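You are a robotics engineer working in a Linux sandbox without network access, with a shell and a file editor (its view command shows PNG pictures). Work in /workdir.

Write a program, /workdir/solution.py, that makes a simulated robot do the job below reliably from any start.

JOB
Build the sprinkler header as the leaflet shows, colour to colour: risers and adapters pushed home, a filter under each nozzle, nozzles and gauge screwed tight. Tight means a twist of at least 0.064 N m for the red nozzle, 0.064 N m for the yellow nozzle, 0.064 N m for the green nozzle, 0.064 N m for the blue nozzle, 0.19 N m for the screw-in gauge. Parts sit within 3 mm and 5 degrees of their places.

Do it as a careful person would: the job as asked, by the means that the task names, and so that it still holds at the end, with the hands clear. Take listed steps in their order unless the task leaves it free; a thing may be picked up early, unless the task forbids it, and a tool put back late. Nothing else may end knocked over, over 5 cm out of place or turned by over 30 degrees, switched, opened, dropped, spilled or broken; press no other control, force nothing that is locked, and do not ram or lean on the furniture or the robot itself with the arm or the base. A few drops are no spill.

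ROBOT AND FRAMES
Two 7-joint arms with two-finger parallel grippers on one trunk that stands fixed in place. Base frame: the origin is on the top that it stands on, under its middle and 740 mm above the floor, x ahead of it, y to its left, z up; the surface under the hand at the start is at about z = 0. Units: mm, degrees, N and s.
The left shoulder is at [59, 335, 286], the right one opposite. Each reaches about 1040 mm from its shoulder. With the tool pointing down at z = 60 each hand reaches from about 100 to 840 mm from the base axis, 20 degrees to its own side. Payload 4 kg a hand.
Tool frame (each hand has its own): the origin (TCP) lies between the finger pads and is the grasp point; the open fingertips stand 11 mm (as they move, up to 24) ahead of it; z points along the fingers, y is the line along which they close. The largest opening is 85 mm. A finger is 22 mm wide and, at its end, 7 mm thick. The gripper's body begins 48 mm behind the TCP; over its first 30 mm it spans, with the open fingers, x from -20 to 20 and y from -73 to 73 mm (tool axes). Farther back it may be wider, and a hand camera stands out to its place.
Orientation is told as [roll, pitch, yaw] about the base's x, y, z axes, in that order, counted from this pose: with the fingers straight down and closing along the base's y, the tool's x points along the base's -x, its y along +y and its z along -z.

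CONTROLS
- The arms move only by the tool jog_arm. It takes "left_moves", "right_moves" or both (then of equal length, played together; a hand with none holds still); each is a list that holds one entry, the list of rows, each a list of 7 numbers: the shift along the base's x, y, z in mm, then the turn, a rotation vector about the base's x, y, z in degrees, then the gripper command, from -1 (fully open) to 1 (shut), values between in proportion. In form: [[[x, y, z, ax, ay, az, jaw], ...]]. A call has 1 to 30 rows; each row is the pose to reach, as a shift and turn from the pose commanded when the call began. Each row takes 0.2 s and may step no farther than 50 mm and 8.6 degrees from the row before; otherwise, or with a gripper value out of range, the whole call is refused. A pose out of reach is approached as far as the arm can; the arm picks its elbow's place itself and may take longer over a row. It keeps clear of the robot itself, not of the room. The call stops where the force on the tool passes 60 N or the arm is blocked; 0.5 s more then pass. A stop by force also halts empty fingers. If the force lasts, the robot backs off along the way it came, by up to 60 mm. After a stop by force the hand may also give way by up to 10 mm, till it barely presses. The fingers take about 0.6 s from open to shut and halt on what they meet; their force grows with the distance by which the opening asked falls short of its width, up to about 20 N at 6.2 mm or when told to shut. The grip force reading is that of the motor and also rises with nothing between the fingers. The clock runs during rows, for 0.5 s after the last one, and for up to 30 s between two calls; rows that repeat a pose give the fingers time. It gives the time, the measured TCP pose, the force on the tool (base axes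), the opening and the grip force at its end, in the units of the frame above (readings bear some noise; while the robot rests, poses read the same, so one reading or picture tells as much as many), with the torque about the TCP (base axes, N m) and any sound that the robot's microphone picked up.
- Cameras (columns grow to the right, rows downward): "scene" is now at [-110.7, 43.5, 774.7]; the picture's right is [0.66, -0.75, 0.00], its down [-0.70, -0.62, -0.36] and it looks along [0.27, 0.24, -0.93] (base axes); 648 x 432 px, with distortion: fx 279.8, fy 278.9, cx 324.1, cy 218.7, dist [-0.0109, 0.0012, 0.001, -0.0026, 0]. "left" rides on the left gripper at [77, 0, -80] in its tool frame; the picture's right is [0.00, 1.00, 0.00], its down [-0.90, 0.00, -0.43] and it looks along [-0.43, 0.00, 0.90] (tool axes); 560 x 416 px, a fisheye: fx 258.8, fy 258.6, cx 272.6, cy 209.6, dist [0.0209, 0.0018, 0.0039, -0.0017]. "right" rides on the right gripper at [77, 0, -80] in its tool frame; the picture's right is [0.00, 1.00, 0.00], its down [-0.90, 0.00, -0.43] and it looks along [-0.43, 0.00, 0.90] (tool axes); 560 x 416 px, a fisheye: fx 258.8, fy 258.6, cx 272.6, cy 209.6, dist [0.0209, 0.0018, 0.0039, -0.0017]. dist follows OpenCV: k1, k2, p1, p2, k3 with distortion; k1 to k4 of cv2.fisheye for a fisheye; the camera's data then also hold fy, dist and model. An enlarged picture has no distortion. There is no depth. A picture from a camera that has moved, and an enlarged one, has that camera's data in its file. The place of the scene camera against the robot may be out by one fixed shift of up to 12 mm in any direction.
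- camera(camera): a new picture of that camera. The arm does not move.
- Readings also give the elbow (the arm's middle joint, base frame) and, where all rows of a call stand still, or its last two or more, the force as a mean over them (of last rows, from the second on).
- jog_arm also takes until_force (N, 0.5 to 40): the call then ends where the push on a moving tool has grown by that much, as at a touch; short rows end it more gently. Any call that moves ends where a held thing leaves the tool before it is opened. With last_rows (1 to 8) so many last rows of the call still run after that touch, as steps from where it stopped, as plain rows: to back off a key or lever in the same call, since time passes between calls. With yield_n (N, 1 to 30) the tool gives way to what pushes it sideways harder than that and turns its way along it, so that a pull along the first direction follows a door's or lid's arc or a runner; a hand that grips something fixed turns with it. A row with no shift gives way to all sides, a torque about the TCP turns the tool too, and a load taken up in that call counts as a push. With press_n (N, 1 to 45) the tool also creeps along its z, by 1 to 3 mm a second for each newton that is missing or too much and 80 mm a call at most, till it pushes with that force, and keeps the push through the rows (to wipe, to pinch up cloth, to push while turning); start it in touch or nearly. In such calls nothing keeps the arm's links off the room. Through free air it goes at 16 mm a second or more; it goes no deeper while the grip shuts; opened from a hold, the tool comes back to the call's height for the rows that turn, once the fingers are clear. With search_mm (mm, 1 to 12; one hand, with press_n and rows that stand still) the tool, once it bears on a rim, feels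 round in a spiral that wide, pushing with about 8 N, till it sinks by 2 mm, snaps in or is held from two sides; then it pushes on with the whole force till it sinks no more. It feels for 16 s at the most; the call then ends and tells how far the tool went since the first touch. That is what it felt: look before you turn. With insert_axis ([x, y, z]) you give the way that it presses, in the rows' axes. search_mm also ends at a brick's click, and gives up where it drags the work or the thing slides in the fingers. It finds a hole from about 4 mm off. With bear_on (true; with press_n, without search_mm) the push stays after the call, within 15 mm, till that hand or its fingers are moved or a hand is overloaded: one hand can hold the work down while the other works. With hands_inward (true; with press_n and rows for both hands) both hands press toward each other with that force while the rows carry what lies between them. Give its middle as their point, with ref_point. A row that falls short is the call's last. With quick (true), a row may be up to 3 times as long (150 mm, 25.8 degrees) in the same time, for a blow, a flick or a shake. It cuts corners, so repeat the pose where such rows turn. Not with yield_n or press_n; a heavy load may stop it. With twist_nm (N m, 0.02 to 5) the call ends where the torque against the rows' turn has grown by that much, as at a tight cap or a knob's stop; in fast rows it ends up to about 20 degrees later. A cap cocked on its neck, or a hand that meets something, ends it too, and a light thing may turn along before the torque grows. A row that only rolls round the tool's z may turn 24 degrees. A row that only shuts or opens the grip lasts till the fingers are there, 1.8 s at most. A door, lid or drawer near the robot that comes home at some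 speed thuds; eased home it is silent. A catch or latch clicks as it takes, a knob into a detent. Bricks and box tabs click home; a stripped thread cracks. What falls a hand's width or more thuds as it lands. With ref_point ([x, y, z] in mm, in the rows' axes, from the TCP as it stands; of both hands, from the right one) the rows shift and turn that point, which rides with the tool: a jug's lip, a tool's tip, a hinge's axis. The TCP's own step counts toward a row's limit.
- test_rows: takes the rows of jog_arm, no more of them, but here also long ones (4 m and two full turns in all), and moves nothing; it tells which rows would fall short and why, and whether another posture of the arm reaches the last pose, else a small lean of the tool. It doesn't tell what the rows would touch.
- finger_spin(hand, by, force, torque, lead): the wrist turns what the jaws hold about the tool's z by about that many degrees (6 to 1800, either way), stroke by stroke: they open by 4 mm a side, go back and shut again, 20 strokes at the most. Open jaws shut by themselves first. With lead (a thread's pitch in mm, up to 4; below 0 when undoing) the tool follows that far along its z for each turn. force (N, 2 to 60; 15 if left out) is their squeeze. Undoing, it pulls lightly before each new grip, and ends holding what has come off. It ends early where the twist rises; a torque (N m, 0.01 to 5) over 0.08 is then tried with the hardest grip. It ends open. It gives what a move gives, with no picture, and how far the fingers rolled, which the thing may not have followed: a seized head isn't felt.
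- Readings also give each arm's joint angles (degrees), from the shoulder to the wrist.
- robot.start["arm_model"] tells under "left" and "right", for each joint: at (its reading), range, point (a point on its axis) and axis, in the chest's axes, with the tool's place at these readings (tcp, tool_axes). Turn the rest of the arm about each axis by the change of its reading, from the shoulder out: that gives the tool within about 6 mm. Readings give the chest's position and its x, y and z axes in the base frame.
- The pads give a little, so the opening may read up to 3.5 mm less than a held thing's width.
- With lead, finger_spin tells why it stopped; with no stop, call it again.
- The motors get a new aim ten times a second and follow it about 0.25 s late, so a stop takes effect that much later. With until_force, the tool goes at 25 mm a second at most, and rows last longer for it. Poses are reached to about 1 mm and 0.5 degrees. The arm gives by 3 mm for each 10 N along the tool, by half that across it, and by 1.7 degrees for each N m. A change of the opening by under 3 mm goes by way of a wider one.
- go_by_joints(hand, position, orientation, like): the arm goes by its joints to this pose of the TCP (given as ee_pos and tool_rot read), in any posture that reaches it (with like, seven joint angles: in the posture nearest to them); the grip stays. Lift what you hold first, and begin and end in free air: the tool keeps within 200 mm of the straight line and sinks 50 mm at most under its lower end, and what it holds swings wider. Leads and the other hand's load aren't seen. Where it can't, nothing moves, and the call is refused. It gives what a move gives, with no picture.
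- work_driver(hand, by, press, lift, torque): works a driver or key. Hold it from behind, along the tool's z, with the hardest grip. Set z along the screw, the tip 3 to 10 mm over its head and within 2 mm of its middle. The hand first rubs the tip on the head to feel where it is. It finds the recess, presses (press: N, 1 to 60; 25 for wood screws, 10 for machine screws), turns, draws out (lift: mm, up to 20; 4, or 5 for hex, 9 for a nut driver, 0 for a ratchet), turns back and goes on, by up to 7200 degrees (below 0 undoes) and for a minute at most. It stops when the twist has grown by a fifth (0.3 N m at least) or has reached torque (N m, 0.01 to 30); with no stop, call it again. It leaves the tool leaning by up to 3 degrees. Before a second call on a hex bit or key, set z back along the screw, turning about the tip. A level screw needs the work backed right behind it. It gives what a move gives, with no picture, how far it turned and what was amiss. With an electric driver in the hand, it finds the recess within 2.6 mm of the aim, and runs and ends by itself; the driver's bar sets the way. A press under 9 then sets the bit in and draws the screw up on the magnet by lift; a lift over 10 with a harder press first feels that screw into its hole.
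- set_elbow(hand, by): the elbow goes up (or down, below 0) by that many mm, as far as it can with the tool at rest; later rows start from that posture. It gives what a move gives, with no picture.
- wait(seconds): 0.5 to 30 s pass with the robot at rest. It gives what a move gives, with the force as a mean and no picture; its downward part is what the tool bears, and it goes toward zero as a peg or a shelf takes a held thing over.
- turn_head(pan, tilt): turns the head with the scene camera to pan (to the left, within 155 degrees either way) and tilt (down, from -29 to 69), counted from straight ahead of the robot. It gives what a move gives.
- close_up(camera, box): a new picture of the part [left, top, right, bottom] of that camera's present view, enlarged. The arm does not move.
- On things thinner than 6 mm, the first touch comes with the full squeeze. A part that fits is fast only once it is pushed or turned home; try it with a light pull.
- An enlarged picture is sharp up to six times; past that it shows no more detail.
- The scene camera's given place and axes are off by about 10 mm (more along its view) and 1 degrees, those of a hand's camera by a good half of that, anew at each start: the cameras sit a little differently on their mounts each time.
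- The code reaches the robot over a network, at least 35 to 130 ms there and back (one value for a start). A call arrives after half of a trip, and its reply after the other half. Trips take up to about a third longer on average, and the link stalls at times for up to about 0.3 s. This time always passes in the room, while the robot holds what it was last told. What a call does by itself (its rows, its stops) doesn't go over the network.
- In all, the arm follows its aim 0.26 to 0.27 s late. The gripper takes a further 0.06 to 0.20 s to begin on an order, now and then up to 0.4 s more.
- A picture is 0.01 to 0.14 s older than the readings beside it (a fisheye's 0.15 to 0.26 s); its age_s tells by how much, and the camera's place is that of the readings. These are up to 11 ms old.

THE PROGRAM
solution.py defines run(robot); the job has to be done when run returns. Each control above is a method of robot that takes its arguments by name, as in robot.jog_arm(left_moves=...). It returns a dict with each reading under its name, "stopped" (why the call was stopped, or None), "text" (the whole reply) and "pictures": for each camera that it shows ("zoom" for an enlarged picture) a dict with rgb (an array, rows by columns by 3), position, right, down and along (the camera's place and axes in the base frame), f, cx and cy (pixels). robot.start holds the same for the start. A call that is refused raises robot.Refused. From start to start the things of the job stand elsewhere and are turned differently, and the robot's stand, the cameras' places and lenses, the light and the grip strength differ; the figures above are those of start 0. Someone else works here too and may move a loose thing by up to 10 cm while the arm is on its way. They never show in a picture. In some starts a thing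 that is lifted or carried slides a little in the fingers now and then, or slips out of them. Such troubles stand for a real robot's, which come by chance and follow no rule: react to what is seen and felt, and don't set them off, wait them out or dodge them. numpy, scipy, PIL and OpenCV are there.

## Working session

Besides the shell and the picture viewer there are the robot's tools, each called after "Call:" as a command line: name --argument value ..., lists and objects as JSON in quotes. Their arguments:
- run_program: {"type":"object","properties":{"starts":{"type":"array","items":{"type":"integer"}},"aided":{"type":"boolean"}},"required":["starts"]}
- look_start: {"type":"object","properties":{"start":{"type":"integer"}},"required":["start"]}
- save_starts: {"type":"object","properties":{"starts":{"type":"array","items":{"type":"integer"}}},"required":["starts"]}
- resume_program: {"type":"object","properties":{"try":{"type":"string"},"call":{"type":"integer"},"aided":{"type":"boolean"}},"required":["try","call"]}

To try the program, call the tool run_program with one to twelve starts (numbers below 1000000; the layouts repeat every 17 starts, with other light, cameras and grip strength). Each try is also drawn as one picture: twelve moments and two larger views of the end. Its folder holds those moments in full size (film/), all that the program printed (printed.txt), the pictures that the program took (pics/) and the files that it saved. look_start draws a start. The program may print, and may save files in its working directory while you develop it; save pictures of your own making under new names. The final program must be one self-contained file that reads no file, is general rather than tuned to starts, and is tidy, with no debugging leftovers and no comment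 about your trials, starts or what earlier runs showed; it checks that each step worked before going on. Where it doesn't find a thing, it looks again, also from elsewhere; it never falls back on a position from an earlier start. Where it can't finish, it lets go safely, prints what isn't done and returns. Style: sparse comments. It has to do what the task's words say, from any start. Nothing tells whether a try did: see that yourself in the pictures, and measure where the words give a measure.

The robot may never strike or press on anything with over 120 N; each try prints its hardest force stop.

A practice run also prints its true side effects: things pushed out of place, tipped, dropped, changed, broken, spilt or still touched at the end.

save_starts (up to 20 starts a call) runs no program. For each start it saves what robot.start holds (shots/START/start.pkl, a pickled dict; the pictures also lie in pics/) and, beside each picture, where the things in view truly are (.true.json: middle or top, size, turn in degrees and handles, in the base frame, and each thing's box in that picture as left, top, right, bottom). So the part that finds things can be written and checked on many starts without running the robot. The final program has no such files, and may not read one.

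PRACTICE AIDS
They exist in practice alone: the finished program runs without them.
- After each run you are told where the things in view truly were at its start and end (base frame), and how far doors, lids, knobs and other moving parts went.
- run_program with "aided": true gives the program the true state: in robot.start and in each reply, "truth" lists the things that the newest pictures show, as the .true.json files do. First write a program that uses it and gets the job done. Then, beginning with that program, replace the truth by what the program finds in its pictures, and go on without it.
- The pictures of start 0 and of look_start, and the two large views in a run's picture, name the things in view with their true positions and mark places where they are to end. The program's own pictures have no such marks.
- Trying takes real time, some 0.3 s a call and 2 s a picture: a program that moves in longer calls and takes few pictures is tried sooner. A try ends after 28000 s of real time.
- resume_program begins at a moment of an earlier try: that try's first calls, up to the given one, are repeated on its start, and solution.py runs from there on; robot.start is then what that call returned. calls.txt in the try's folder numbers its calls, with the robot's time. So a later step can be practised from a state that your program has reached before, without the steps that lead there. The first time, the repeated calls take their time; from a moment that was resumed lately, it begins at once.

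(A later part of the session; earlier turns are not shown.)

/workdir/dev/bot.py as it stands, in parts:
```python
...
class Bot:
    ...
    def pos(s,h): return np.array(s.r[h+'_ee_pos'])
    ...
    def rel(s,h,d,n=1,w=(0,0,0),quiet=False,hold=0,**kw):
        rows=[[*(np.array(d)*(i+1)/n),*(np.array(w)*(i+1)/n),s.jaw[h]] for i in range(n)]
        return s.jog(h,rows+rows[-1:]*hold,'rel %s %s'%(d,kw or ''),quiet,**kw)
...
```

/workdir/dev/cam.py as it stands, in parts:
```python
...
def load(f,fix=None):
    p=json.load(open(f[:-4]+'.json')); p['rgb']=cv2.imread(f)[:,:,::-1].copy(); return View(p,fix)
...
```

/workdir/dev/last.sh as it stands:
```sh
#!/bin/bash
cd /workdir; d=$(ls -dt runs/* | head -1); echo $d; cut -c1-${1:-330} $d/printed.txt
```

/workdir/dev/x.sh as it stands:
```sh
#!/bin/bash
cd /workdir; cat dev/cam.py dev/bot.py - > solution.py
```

Call:
resume_program --try "013_start6" --call 204

```text
start 6: the program ran to its end; ended at 618 s after 55 calls; force stops 0; side effects: none; picture: runs/014_start6/film.png
truly, at the start (base frame, mm): filter screen middle [184.0, -205.0, 27.0], turned -94.0 degrees; filter screen middle [180.0, -251.0, 27.0], turned -94.0 degrees; filter screen middle [230.0, -209.0, 27.0], turned -94.0 degrees; filter screen middle [226.0, -254.0, 27.0], turned -94.0 degrees; red-collared riser middle [274.0, 397.0, 43.0], turned -95.0 degrees; red spray adapter middle [110.0, 239.0, 24.0], turned -99.0 degrees; red nozzle middle [219.0, -92.0, 13.0], turned -126.0 degrees; yellow-collared riser middle [339.0, 451.0, 52.0], turned -95.0 degrees; yellow spray adapter middle [124.0, 98.0, 24.0], turned -92.0 degrees; yellow nozzle middle [214.0, 71.0, 13.0], turned -55.0 degrees; green-collared riser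 middle [279.0, 457.0, 61.0], turned -95.0 degrees; green spray adapter middle [80.0, 159.0, 24.0], turned -118.0 degrees; green nozzle middle [125.0, -148.0, 13.0], turned -101.0 degrees; blue-collared riser middle [334.0, 392.0, 70.0], turned -95.0 degrees; blue spray adapter middle [186.0, 174.0, 24.0], turned -70.0 degrees; blue nozzle middle [154.0, 45.0, 13.0], turned -60.0 degrees
truly, at the end (base frame, mm): filter screen middle [184.0, -206.0, 27.0], turned -95.0 degrees; filter screen middle [180.0, -251.0, 27.0], turned -95.0 degrees; filter screen middle [226.0, -255.0, 27.0], turned -95.0 degrees; red-collared riser middle [274.0, 397.0, 43.0], turned -95.0 degrees; red spray adapter middle [110.0, 239.0, 24.0], turned -99.0 degrees; red nozzle middle [219.0, -92.0, 13.0], turned -126.0 degrees; yellow-collared riser middle [339.0, 451.0, 52.0], turned -95.0 degrees; yellow spray adapter middle [124.0, 98.0, 24.0], turned -92.0 degrees; yellow nozzle middle [214.0, 71.0, 13.0], turned -55.0 degrees; green-collared riser middle [279.0, 457.0, 61.0], turned -95.0 degrees; green spray adapter middle [80.0, 159.0, 24.0], turned -118.0 degrees; green nozzle middle [125.0, -148.0, 13.0], turned -101.0 degrees; blue-collared riser middle [250.0, -61.0, 108.0], turned -100.0 degrees; blue spray adapter middle [250.0, -62.0, 177.0], turned 129.0 degrees; blue nozzle middle [249.0, -63.0, 204.0], turned -2.0 degrees; screw-in gauge middle [250.0, 220.0, 76.0], turned -160.0 degrees
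tq [0.06, 0.02, 0.02, 0.05, 0.02, 0.01, -0.01, 0.05] 0.027500000000000004
tq [0.05, -0.02, -0.02, -0.01, 0.0, 0.04, -0.03, 0.0] 0.0012500000000000007
tq [-0.03, 0.02, 0.0, 0.0] -0.0024999999999999996
roll -30 1 {} 534.4 [251.  -60.2 219.3] [-0.1, 0.2, 30.2] [-0.9, -0.6, -0.8] 0.0 [ 57  22 -10  96   4  62  82]  
tq [0.01, -0.03, 0.01, 0.0, 0.02, 0.05, 0.02, -0.02] 0.0075000000000000015
roll -30 2 {'twist_nm': 0.08} 546.5 [250.5 -60.2 219.1] [-0.2, 0.1, 0.2] [0.4, -0.6, 1.6] 0.01 [ 52  23 -17  96   7  62 109]  
tq [0.01, 0.02, 0.0, 0.01] 0.01
roll -60 5 {'twist_nm': 0.08} 560.5 [250.3 -59.8 219.1] [-0.2, 0.2, -0.1] [-0.4, 0.1, 0.3] -0.02 [ 52  23 -16  96   7  62 110]  
tq [-0.04, -0.03, -0.02, -0.01] -0.025
roll -40 20 {'twist_nm': 0.08} 565.9 [251.2 -60.3 218.9] [0.0, 0.2, -40.0] [-1.3, 1.9, -2.5] -0.02 [ 33  29 -46  95  22  66 135]  
tq [-0.02, 0.01, -0.02, 0.0] -0.0075
spin 606.2 [251.6 -59.9 219.1] [0.3, 0.2, 56.1] [0.2, 0.0, -0.8] 0.0 [ 39  26 -35  95  16  64  45] the twist at the wrist rose to the torque asked for ['fingers rolled: 185.0', 'strokes: 4']
spin 617.8 [251.7 -59.8 219.1] [0.3, 0.3, 54.1] [-0.2, -0.6, 0.3] 0.01 [ 39  26 -36  95  16  64  47] the twist at the wrist rose to the torque asked for ['fingers rolled: 2.0', 'strokes: 2']
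```

```bash
cd /workdir; dev/x.sh <<'E'
def run(robot):
    b=Bot(robot); L='left'
    def p(t):
        r=b.r; T=robot.camera(camera='left')['truth']
        print(t,b.pos(L),r['left_tool_rot'][2],r['left_ft_force'],r['left_torque'][2],r['left_finger_gap'],(r['stopped'] or '')[-50:-20],[l for l in r['text'].split('\n') if 'heard' in l or 'rolled' in l or 'strokes' in l] or '',[(x['yaw'],x['centre'][2],x['tilt']) for x in T if 'blue' in x['name']])
    def roll(a,dz=0,step=24,**k):
        n=int(np.ceil(abs(a)/step)); b.rel(L,[0,0,dz],n,w=[0,0,a],quiet=True,**k); p('roll %d %s %s'%(a,step,k))
    def tq(n=12,s=0.5):
        t=[]
        for i in range(n): b.r=robot.wait(seconds=s); t.append(b.r['left_torque'][2])
        print('tq',np.round(np.mean(t),3))
    def back(a):
        b.jaw[L]=1-2*36/85; b.rel(L,[0,0,0],quiet=True); roll(a)
        b.jaw[L]=1; b.rel(L,[0,0,0],quiet=True); p('shut')
    p('start'); back(120); tq()
    for i in range(5): roll(-5,step=2); tq(6)
    roll(-20,step=2,twist_nm=.08); tq(6)
    roll(-20,step=2,twist_nm=.08); tq(6)
    roll(-40,step=8,twist_nm=.08); tq(6)
    back(105)
    b.r=robot.finger_spin(hand=L,by=120,force=30,torque=0.09,lead=1.5); p('spin')
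    b.r=robot.finger_spin(hand=L,by=120,force=30,torque=0.15,lead=1.5); p('spin')
E
```

```text
(no output)
```

Call:
resume_program --try "013_start6" --call 204 --aided true

```text
start 6: the program ran to its end; ended at 609 s after 91 calls; force stops 0; side effects: none; picture: runs/015_start6/film.png
truly, at the start (base frame, mm): filter screen middle [184.0, -205.0, 27.0], turned -94.0 degrees; filter screen middle [180.0, -251.0, 27.0], turned -94.0 degrees; filter screen middle [230.0, -209.0, 27.0], turned -94.0 degrees; filter screen middle [226.0, -254.0, 27.0], turned -94.0 degrees; red-collared riser middle [274.0, 397.0, 43.0], turned -95.0 degrees; red spray adapter middle [110.0, 239.0, 24.0], turned -99.0 degrees; red nozzle middle [219.0, -92.0, 13.0], turned -126.0 degrees; yellow-collared riser middle [339.0, 451.0, 52.0], turned -95.0 degrees; yellow spray adapter middle [124.0, 98.0, 24.0], turned -92.0 degrees; yellow nozzle middle [214.0, 71.0, 13.0], turned -55.0 degrees; green-collared riser middle [279.0, 457.0, 61.0], turned -95.0 degrees; green spray adapter middle [80.0, 159.0, 24.0], turned -118.0 degrees; green nozzle middle [125.0, -148.0, 13.0], turned -101.0 degrees; blue-collared riser middle [334.0, 392.0, 70.0], turned -95.0 degrees; blue spray adapter middle [186.0, 174.0, 24.0], turned -70.0 degrees; blue nozzle middle [154.0, 45.0, 13.0], turned -60.0 degrees
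truly, at the end (base frame, mm): filter screen middle [184.0, -206.0, 27.0], turned -95.0 degrees; filter screen middle [180.0, -251.0, 27.0], turned -95.0 degrees; filter screen middle [226.0, -255.0, 27.0], turned -95.0 degrees; red-collared riser middle [274.0, 397.0, 43.0], turned -95.0 degrees; red spray adapter middle [110.0, 239.0, 24.0], turned -99.0 degrees; red nozzle middle [219.0, -92.0, 13.0], turned -126.0 degrees; yellow-collared riser middle [339.0, 451.0, 52.0], turned -95.0 degrees; yellow spray adapter middle [124.0, 98.0, 24.0], turned -92.0 degrees; yellow nozzle middle [214.0, 71.0, 13.0], turned -55.0 degrees; green-collared riser middle [279.0, 457.0, 61.0], turned -95.0 degrees; green spray adapter middle [80.0, 159.0, 24.0], turned -118.0 degrees; green nozzle middle [125.0, -148.0, 13.0], turned -101.0 degrees; blue-collared riser middle [250.0, -60.0, 107.0], turned -98.0 degrees; blue spray adapter middle [250.0, -61.0, 176.0], turned 59.0 degrees; blue nozzle middle [250.0, -61.0, 204.0], turned 136.0 degrees; screw-in gauge middle [250.0, 220.0, 76.0], turned -160.0 degrees
start [251.  -61.  213.3] 167.8 [0.0, 0.0, -0.8] 0.06 24.2   [(-97.0, 107.0, 0), (-99.0, 176.0, 0), (-13.0, 204.0, 0)]
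roll 120 24 {} [250.8 -60.7 213.4] -72.5 [0.8, -0.4, 0.7] 0.01 36.3   [(-97.0, 107.0, 0), (-99.0, 176.0, 0), (-14.0, 204.0, 0)]
shut [250.7 -60.6 213.3] -72.6 [0.3, -0.1, 0.3] 0.02 24.5   [(-97.0, 107.0, 0), (-99.0, 176.0, 0), (-14.0, 204.0, 0)]
tq 0.002
roll -5 2 {} [249.9 -60.5 213.3] -77.2 [1.1, -0.5, -0.1] 0.07 24.5   [(-97.0, 107.0, 0), (-101.0, 176.0, 0), (-18.0, 204.0, 0)]
tq 0.018
roll -5 2 {} [250.  -60.6 213.3] -82.4 [0.6, 0.0, 0.0] 0.1 24.5   [(-97.0, 107.0, 0), (-106.0, 176.0, 0), (-23.0, 204.0, 0)]
tq 0.042
roll -5 2 {} [250.8 -60.6 213.4] -87.3 [-0.2, -0.2, 1.0] 0.05 24.5   [(-97.0, 107.0, 0), (-111.0, 176.0, 0), (-28.0, 204.0, 0)]
tq 0.007
roll -5 2 {} [250.8 -60.6 213.4] -92.3 [-0.2, 0.0, -0.4] 0.11 24.5   [(-97.0, 107.0, 0), (-115.0, 176.0, 0), (-33.0, 204.0, 0)]
tq 0.028
roll -5 2 {} [250.8 -60.5 213.4] -97.2 [-0.7, -0.2, -0.7] 0.09 24.5   [(-97.0, 107.0, 0), (-120.0, 176.0, 0), (-38.0, 204.0, 0)]
tq 0.043
roll -20 2 {'twist_nm': 0.08} [250.5 -60.9 213.4] -117.3 [0.9, 0.1, -0.7] 0.09 24.5   [(-97.0, 107.0, 0), (-139.0, 176.0, 0), (-58.0, 204.0, 0)]
tq 0.03
roll -20 2 {'twist_nm': 0.08} [250.3 -60.9 213.4] -137.6 [-0.3, -0.2, -0.8] 0.05 24.5   [(-98.0, 107.0, 0), (-157.0, 176.0, 0), (-79.0, 204.0, 0)]
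tq 0.005
rel [0, 0, 0] {'twist_nm': 0.08} 567.9 [250.3, -61.0, 213.4] [-0.3, 0.0, -144.0] F [-0.4, 0.5, 0.4] T [0.01, 0.01, -0.07] gap 24.5 30.7 stopped in row 3 (left hand): the torque grew by the amount  
roll -40 8 {'twist_nm': 0.08} [250.3 -61.  213.4] -144.0 [-0.4, 0.5, 0.4] -0.07 24.5  asked; the commanded pose is   [(-98.0, 107.0, 0), (-163.0, 176.0, 0), (-85.0, 204.0, 0)]
tq -0.008
roll 105 24 {} [250.1 -60.8 213. ] -39.0 [-0.2, 0.1, -0.2] 0.0 36.5   [(-98.0, 107.0, 0), (-163.0, 176.0, 0), (-85.0, 204.0, 0)]
shut [250.6 -60.6 213.3] -39.0 [0.9, 0.3, 1.6] 0.02 23.9   [(-98.0, 107.0, 0), (-163.0, 176.0, 0), (-85.0, 204.0, 0)]
spin [250.5 -60.5 213.2] -56.4 [-0.3, -0.5, 0.0] 0.03 37.1 he twist at the wrist rose to  ['fingers rolled: 12.0', 'strokes: 3'] [(-98.0, 107.0, 0), (178.0, 176.0, 0), (-104.0, 204.0, 0)]
spin [249.9 -60.5 213.5] -176.2 [-0.1, -0.4, -0.1] -0.02 36.1  ['fingers rolled: 120.0', 'strokes: 2'] [(-98.0, 107.0, 0), (59.0, 176.0, 1), (136.0, 204.0, 1)]
```

```bash
cd /workdir; dev/last.sh 200 | head -14
```

```text
runs/015_start6
start [251.  -61.  213.3] 167.8 [0.0, 0.0, -0.8] 0.06 24.2   [(-97.0, 107.0, 0), (-99.0, 176.0, 0), (-13.0, 204.0, 0)]
roll 120 24 {} [250.8 -60.7 213.4] -72.5 [0.8, -0.4, 0.7] 0.01 36.3   [(-97.0, 107.0, 0), (-99.0, 176.0, 0), (-14.0, 204.0, 0)]
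shut [250.7 -60.6 213.3] -72.6 [0.3, -0.1, 0.3] 0.02 24.5   [(-97.0, 107.0, 0), (-99.0, 176.0, 0), (-14.0, 204.0, 0)]
tq 0.002
roll -5 2 {} [249.9 -60.5 213.3] -77.2 [1.1, -0.5, -0.1] 0.07 24.5   [(-97.0, 107.0, 0), (-101.0, 176.0, 0), (-18.0, 204.0, 0)]
tq 0.018
roll -5 2 {} [250.  -60.6 213.3] -82.4 [0.6, 0.0, 0.0] 0.1 24.5   [(-97.0, 107.0, 0), (-106.0, 176.0, 0), (-23.0, 204.0, 0)]
tq 0.042
roll -5 2 {} [250.8 -60.6 213.4] -87.3 [-0.2, -0.2, 1.0] 0.05 24.5   [(-97.0, 107.0, 0), (-111.0, 176.0, 0), (-28.0, 204.0, 0)]
tq 0.007
roll -5 2 {} [250.8 -60.6 213.4] -92.3 [-0.2, 0.0, -0.4] 0.11 24.5   [(-97.0, 107.0, 0), (-115.0, 176.0, 0), (-33.0, 204.0, 0)]
tq 0.028
roll -5 2 {} [250.8 -60.5 213.4] -97.2 [-0.7, -0.2, -0.7] 0.09 24.5   [(-97.0, 107.0, 0), (-120.0, 176.0, 0), (-38.0, 204.0, 0)]
```

```bash
cd /workdir; cat dev/cam.py; cat dev/bot.py; cat dev/x.sh dev/last.sh dev/mont.py; ls; ls shots runs
```

```text
import numpy as np, cv2, json
from scipy.spatial.transform import Rotation as Ro
class View:
    def __init__(s,pic,fix=None):
        s.rgb=np.asarray(pic['rgb']); s.pic=pic
        R=np.array([pic['right'],pic['down'],pic['along']],float).T
        s.R0=Ro.from_matrix(R).as_matrix(); s.p0=np.array(pic['position'],float)
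        s.f=np.array([pic['f'],pic.get('fy',pic['f'])]); s.c=np.array([pic['cx'],pic['cy']])
        s.model=pic.get('model'); s.k=pic.get('dist')
        s.fix(np.zeros(6) if fix is None else fix)
    def fix(s,d):
        s.R=s.R0@Ro.from_rotvec(d[3:6],degrees=True).as_matrix(); s.p=s.p0+s.R0@d[:3]
    def project(s,P):
        q=(np.asarray(P,float)-s.p)@s.R
        if s.model=='fisheye':
            r=np.hypot(q[...,0],q[...,1])+1e-9; t=np.arctan2(r,q[...,2]); k=s.k; t2=t*t
            m=q[...,:2]*(t*(1+t2*(k[0]+t2*(k[1]+t2*(k[2]+t2*k[3]))))/r)[...,None]
        else:
            m=q[...,:2]/np.maximum(q[...,2:],1e-3)
            if s.model=='radial':
                k=s.k; x,y=m[...,0],m[...,1]; r2=x*x+y*y; g=1+r2*(k[0]+r2*k[1])
                m=np.stack([x*g+2*k[2]*x*y+k[3]*(r2+2*x*x),y*g+k[2]*(r2+2*y*y)+2*k[3]*x*y],-1)
        return m*s.f+s.c
    def ray(s,uv):
        m=(np.asarray(uv,float)-s.c)/s.f
        if s.model=='fisheye':
            r=np.linalg.norm(m,axis=-1)+1e-9; t=r.copy(); k=s.k
            for _ in range(8):
                t2=t*t; t=r/(1+t2*(k[0]+t2*(k[1]+t2*(k[2]+t2*k[3]))))
            q=np.concatenate([m*(np.sin(t)/r)[...,None],np.cos(t)[...,None]],-1)
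        else:
            if s.model=='radial':
                m=cv2.undistortPoints(m.reshape(-1,1,2),np.eye(3),np.array(s.k,float)).reshape(m.shape)
            q=np.concatenate([m,np.ones_like(m[...,:1])],-1); q/=np.linalg.norm(q,axis=-1,keepdims=True)
        return q@s.R.T
    def onz(s,uv,z):
        d=s.ray(uv); return s.p+d*((z-s.p[2])/d[...,2])[...,None]
    def sample(s,P,img=None):
        uv=s.project(P).astype(np.float32)
        return cv2.remap(s.rgb if img is None else img,uv[...,0],uv[...,1],cv2.INTER_LINEAR)
def load(f,fix=None):
    p=json.load(open(f[:-4]+'.json')); p['rgb']=cv2.imread(f)[:,:,::-1].copy(); return View(p,fix)
def circle(v,c,r,w,sign):
    c=np.array(c,float); g=v.rgb.astype(np.float32).min(2)
    a=np.linspace(0,2*np.pi,90,endpoint=False); u=np.stack([np.cos(a),np.sin(a),0*a],1)
    for ww in (w,w/2,min(w/3,0.8)):
        rs=np.linspace(max(r-ww,.2),r+ww,61)
        P=c+u[:,None]*rs[None,:,None]
        uv=v.project(P); H,W=g.shape
        ok=((uv>1)&(uv<[W-2,H-2])).all((1,2))
        if ok.sum()<60: return None
        I=v.sample(P,g); d=sign*cv2.Sobel(cv2.GaussianBlur(I,(0,0),1.5,sigmaY=.5),cv2.CV_32F,1,0)
        j=d.argmax(1); rr=rs[j]; A=np.c_[u[:,:2],np.ones(90)]; wt=ok*1.
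        for it in range(15):
            x=np.linalg.lstsq(A*wt[:,None],rr*wt,rcond=None)[0]; e=A@x-rr
            wt=ok/np.sqrt(1+(e/max(.05,ww*.7**it))**2)**2
        c[:2]+=x[:2]; r=x[2]
    return c,r,np.median(abs(e))
import pickle, time
np.set_printoptions(precision=2,suppress=True,linewidth=200)
def rot(r=0,p=0,y=0): return Ro.from_euler('xyz',[r,p,y],degrees=True)
class Bot:
    def __init__(s,robot):
        s.robot=robot; s.r=robot.start
        if 'left_ee_pos' not in s.r: s.r=robot.wait(seconds=0.5)
        s.jaw={h:(-1 if s.r[h+'_finger_gap']>84 else 1) for h in('left','right')}
        s.cmd={h:(s.pos(h),s.ori(h)) for h in('left','right')}
        s.fix={'left':np.array([4.82,-1.49,-9.91,-0.17,0.24,-0.57]),'right':np.zeros(6),'scene':np.zeros(6)}
    def pos(s,h): return np.array(s.r[h+'_ee_pos'])
    def ori(s,h): return rot(*s.r[h+'_tool_rot'])
    def show(s,h,tag=''):
        r=s.r; extra=[l for l in r['text'].split('\n') if not l.startswith(('time:','left_','right_','chest','head pan','left joints','right joints','hardest','stops so'))]
        print(tag,r['time'],r[h+'_ee_pos'],r[h+'_tool_rot'],'F',r[h+'_ft_force'],'T',r[h+'_torque'],'gap',r[h+'_finger_gap'],r[h+'_grasp_force'],r['stopped'] and r["stopped"][:60] or "",[e for e in extra if not e.startswith("stopped in")] or "")
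    def jog(s,h,rows,tag='',quiet=False,**kw):
        s.r=s.robot.jog_arm(**{h+'_moves':[[[float(x) for x in q] for q in rows]]},**kw)
        if 'out of reach' in s.r['text'] or 'blocked' in s.r['text']: print(s.r['text'][-400:]); raise SystemError
        if s.r['stopped'] or kw: s.cmd[h]=(s.pos(h),s.ori(h))
        else: s.cmd[h]=(s.cmd[h][0]+rows[-1][:3],Ro.from_rotvec(rows[-1][3:6],degrees=True)*s.cmd[h][1])
        if not quiet or s.r['stopped']: s.show(h,tag)
        return s.r
    def move(s,h,p,o=None,jaw=None,step=40,quiet=True,hold=2,**kw):
        if jaw is not None: s.jaw[h]=jaw
        d=np.array(p,float)-s.cmd[h][0]; w=np.zeros(3) if o is None else (o*s.cmd[h][1].inv()).as_rotvec(degrees=True)
        n=int(max(np.linalg.norm(d)/step,np.linalg.norm(w)/8))+1
        rows=[[*(d*(i+1)/n),*(w*(i+1)/n),s.jaw[h]] for i in range(n)]
        return s.jog(h,rows+rows[-1:]*hold,'move %s'%np.array(p),quiet,**kw)
    def fine(s,h,p,o,n=2,quiet=True):
        for _ in range(n+1):
            s.move(h,p,o,quiet=quiet)
            if np.linalg.norm(s.pos(h)-p)<.25: break
    def rel(s,h,d,n=1,w=(0,0,0),quiet=False,hold=0,**kw):
        rows=[[*(np.array(d)*(i+1)/n),*(np.array(w)*(i+1)/n),s.jaw[h]] for i in range(n)]
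        return s.jog(h,rows+rows[-1:]*hold,'rel %s %s'%(d,kw or ''),quiet,**kw)
    def grip(s,h,gap):
        s.jaw[h]=1-2*gap/85
        return s.jog(h,[[0,0,0,0,0,0,s.jaw[h]]],'grip')
    def call(s,name,h,**kw):
        s.r=getattr(s.robot,name)(**kw); s.show(h,name+str(kw)); s.cmd[h]=(s.pos(h),s.ori(h)); return s.r
    def zoom(s,cam,P,half):
        v=View(s.robot.camera(camera=cam)['pictures'][cam],s.fix[cam]) 
        uv=v.project(P); H,W=v.rgb.shape[:2]
        x=int(np.clip(uv[0]-half,0,W-2*half)); y=int(np.clip(uv[1]-half,0,H-2*half))
        return View(s.robot.close_up(camera=cam,box=[x,y,x+2*half,y+2*half])['pictures']['zoom'],s.fix[cam])
def coarse(v,P,r,sign,R=12):
    n=int((R+r+2)*4); g=np.arange(-n,n+1)/4; X,Y=np.meshgrid(g,g)
    I=v.sample(np.stack([X+P[0],Y+P[1],X*0+P[2]],-1)).min(2).astype(np.float32)
    m=int(r*4+6); k=np.arange(-m,m+1)/4; d=np.hypot(*np.meshgrid(k,k))-r
    K=(sign*d*np.exp(-d*d/.5)).astype(np.float32); K-=K.mean()
    S=cv2.filter2D(I,-1,K); S[np.hypot(X,Y)>R]=-1e9
    i=S.argmax(); return np.array([X.flat[i]+P[0],Y.flat[i]+P[1],P[2]])
FLIP=np.diag([-1.,1,-1])
def ik(h,p,o,sw=0):
    sg=1 if h=='left' else -1
    M=np.diag([1.,sg,1]); T=M@o.as_matrix()@FLIP@M
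    w=M@np.array(p,float)-T[:,2]*309.5-[60,330,285.8]
    D=np.linalg.norm(w); a,b=420.8,314.3
    q4=np.pi-np.arccos(np.clip((a*a+b*b-D*D)/(2*a*b),-1,1))
    az=np.arctan2(w[1],w[0]); q2=np.arccos(w[2]/D)-np.arccos(np.clip((a*a+D*D-b*b)/(2*a*D),-1,1))
    F=Ro.from_euler('ZY',[az,q2+q4]).as_matrix()
    W=F.T@T
    q5,q6,q7=Ro.from_matrix(W).as_euler('ZYZ')
    return np.degrees([-az,q2,0,q4,q5,q6,(q7+2*np.pi)%(2*np.pi)-np.pi])
def go(s,h,p,o,quiet=False,like=None):
    q=ik(h,p,o) if like is None else like; t=s.r['time']
    s.r=s.robot.go_by_joints(hand=h,position=[float(x) for x in p],orientation=[float(x) for x in o.as_euler('xyz',degrees=True)],like=[float(x) for x in q])
    s.cmd[h]=(np.array(p,float),o)
    if not quiet: print('go',h,p,round(s.r['time']-t,1),s.pos(h),s.r[h+'_tool_rot'],'like',np.round(q),'got',s.r[h+'_joint angles'],s.r['stopped'] or '',[l for l in s.r['text'].split('\n') if not l.startswith(('time:','left','right','chest','head pan'))] or '')
Bot.go=go
#!/bin/bash
cd /workdir; cat dev/cam.py dev/bot.py - > solution.py
#!/bin/bash
cd /workdir; d=$(ls -dt runs/* | head -1); echo $d; cut -c1-${1:-330} $d/printed.txt
import sys,cv2,numpy as np
def mont(files,cols,out='/tmp/m.png',w=None):
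    ims=[cv2.imread(f) if isinstance(f,str) else f for f in files]
    W=w or max(i.shape[1] for i in ims)
    ims=[cv2.resize(i,(W,int(i.shape[0]*W/i.shape[1])),interpolation=cv2.INTER_AREA) if i.shape[1]!=W else i for i in ims]
    H=max(i.shape[0] for i in ims)
    ims=[cv2.copyMakeBorder(i,0,H-i.shape[0],0,0,0) for i in ims]
    for i,f in zip(ims,files):
        if isinstance(f,str): cv2.putText(i,f.split('/')[-1][:-4],(3,12),0,0.45,(255,0,255),1)
    while len(ims)%cols: ims.append(ims[0]*0)
    cv2.imwrite(out,np.vstack([np.hstack(ims[r:r+cols]) for r in range(0,len(ims),cols)]))
if __name__=='__main__':
    mont(sys.argv[3:],int(sys.argv[1]),w=int(sys.argv[2]) or None)
dev
pics
runs
shots
solution.py
start0
runs:
002_start6
003_start6
004_start6
005_start6
006_start6
007_start6
008_start6
009_start6
010_start6
011_start6
012_start6
013_start6
014_start6
015_start6

shots:
0
1
10
11
12
13
14
15
16
2
3
4
5
6
7
8
9
```

View /workdir/start0/pics/000_scene.png

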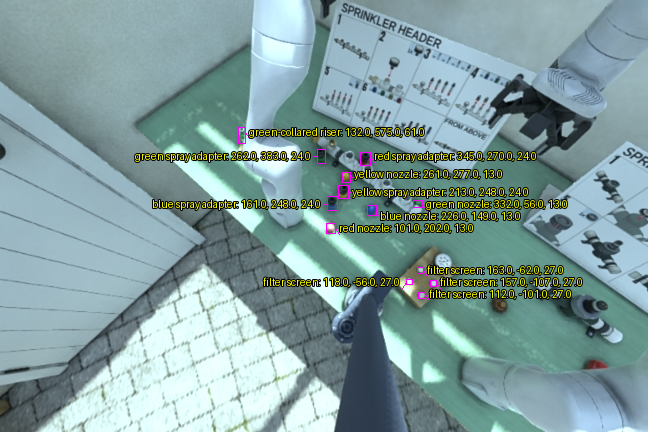

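```bash
cd /workdir; ls shots/0 shots/0/pics; python3 - <<'E'
import json,glob,pickle
for s in range(17):
    d={}
    for f in sorted(glob.glob(f'shots/{s}/pics/*.true.json')):
        t=json.load(open(f))
        if s==0 and 'scene' in f: print(str(t)[:700])
        for o in (t if isinstance(t,list) else t.get('things',[])):
            p=o.get('middle') or o.get('top')
            d[(o['name'],tuple(p))]=1
    st=pickle.load(open(f'shots/{s}/start.pkl','rb'))
    print(s,'L',st['left_ee_pos'],'R',st['right_ee_pos'],st['head pan, tilt'])
    sh=lambda n:''.join(w[0] for w in n.replace('-',' ').split())
    print('   ',' '.join('%s(%d,%d)'%(sh(n),p[0],p[1]) for n,p in sorted(d)))
E
```

```text
shots/0:
pics
start.pkl

shots/0/pics:
000_left.json
000_left.png
000_left.true.json
000_right.json
000_right.png
000_right.true.json
000_scene.json
000_scene.png
000_scene.true.jsonTraceback (most recent call last):
  File "<stdin>", line 9, in <module>
TypeError: 'NoneType' object is not iterable
```

```bash
cd /workdir; python3 dev/mont.py 3 648 shots/{1,2,3,5,8,10,14,15,16}/pics/000_scene.png
```

```text
(no output)
```

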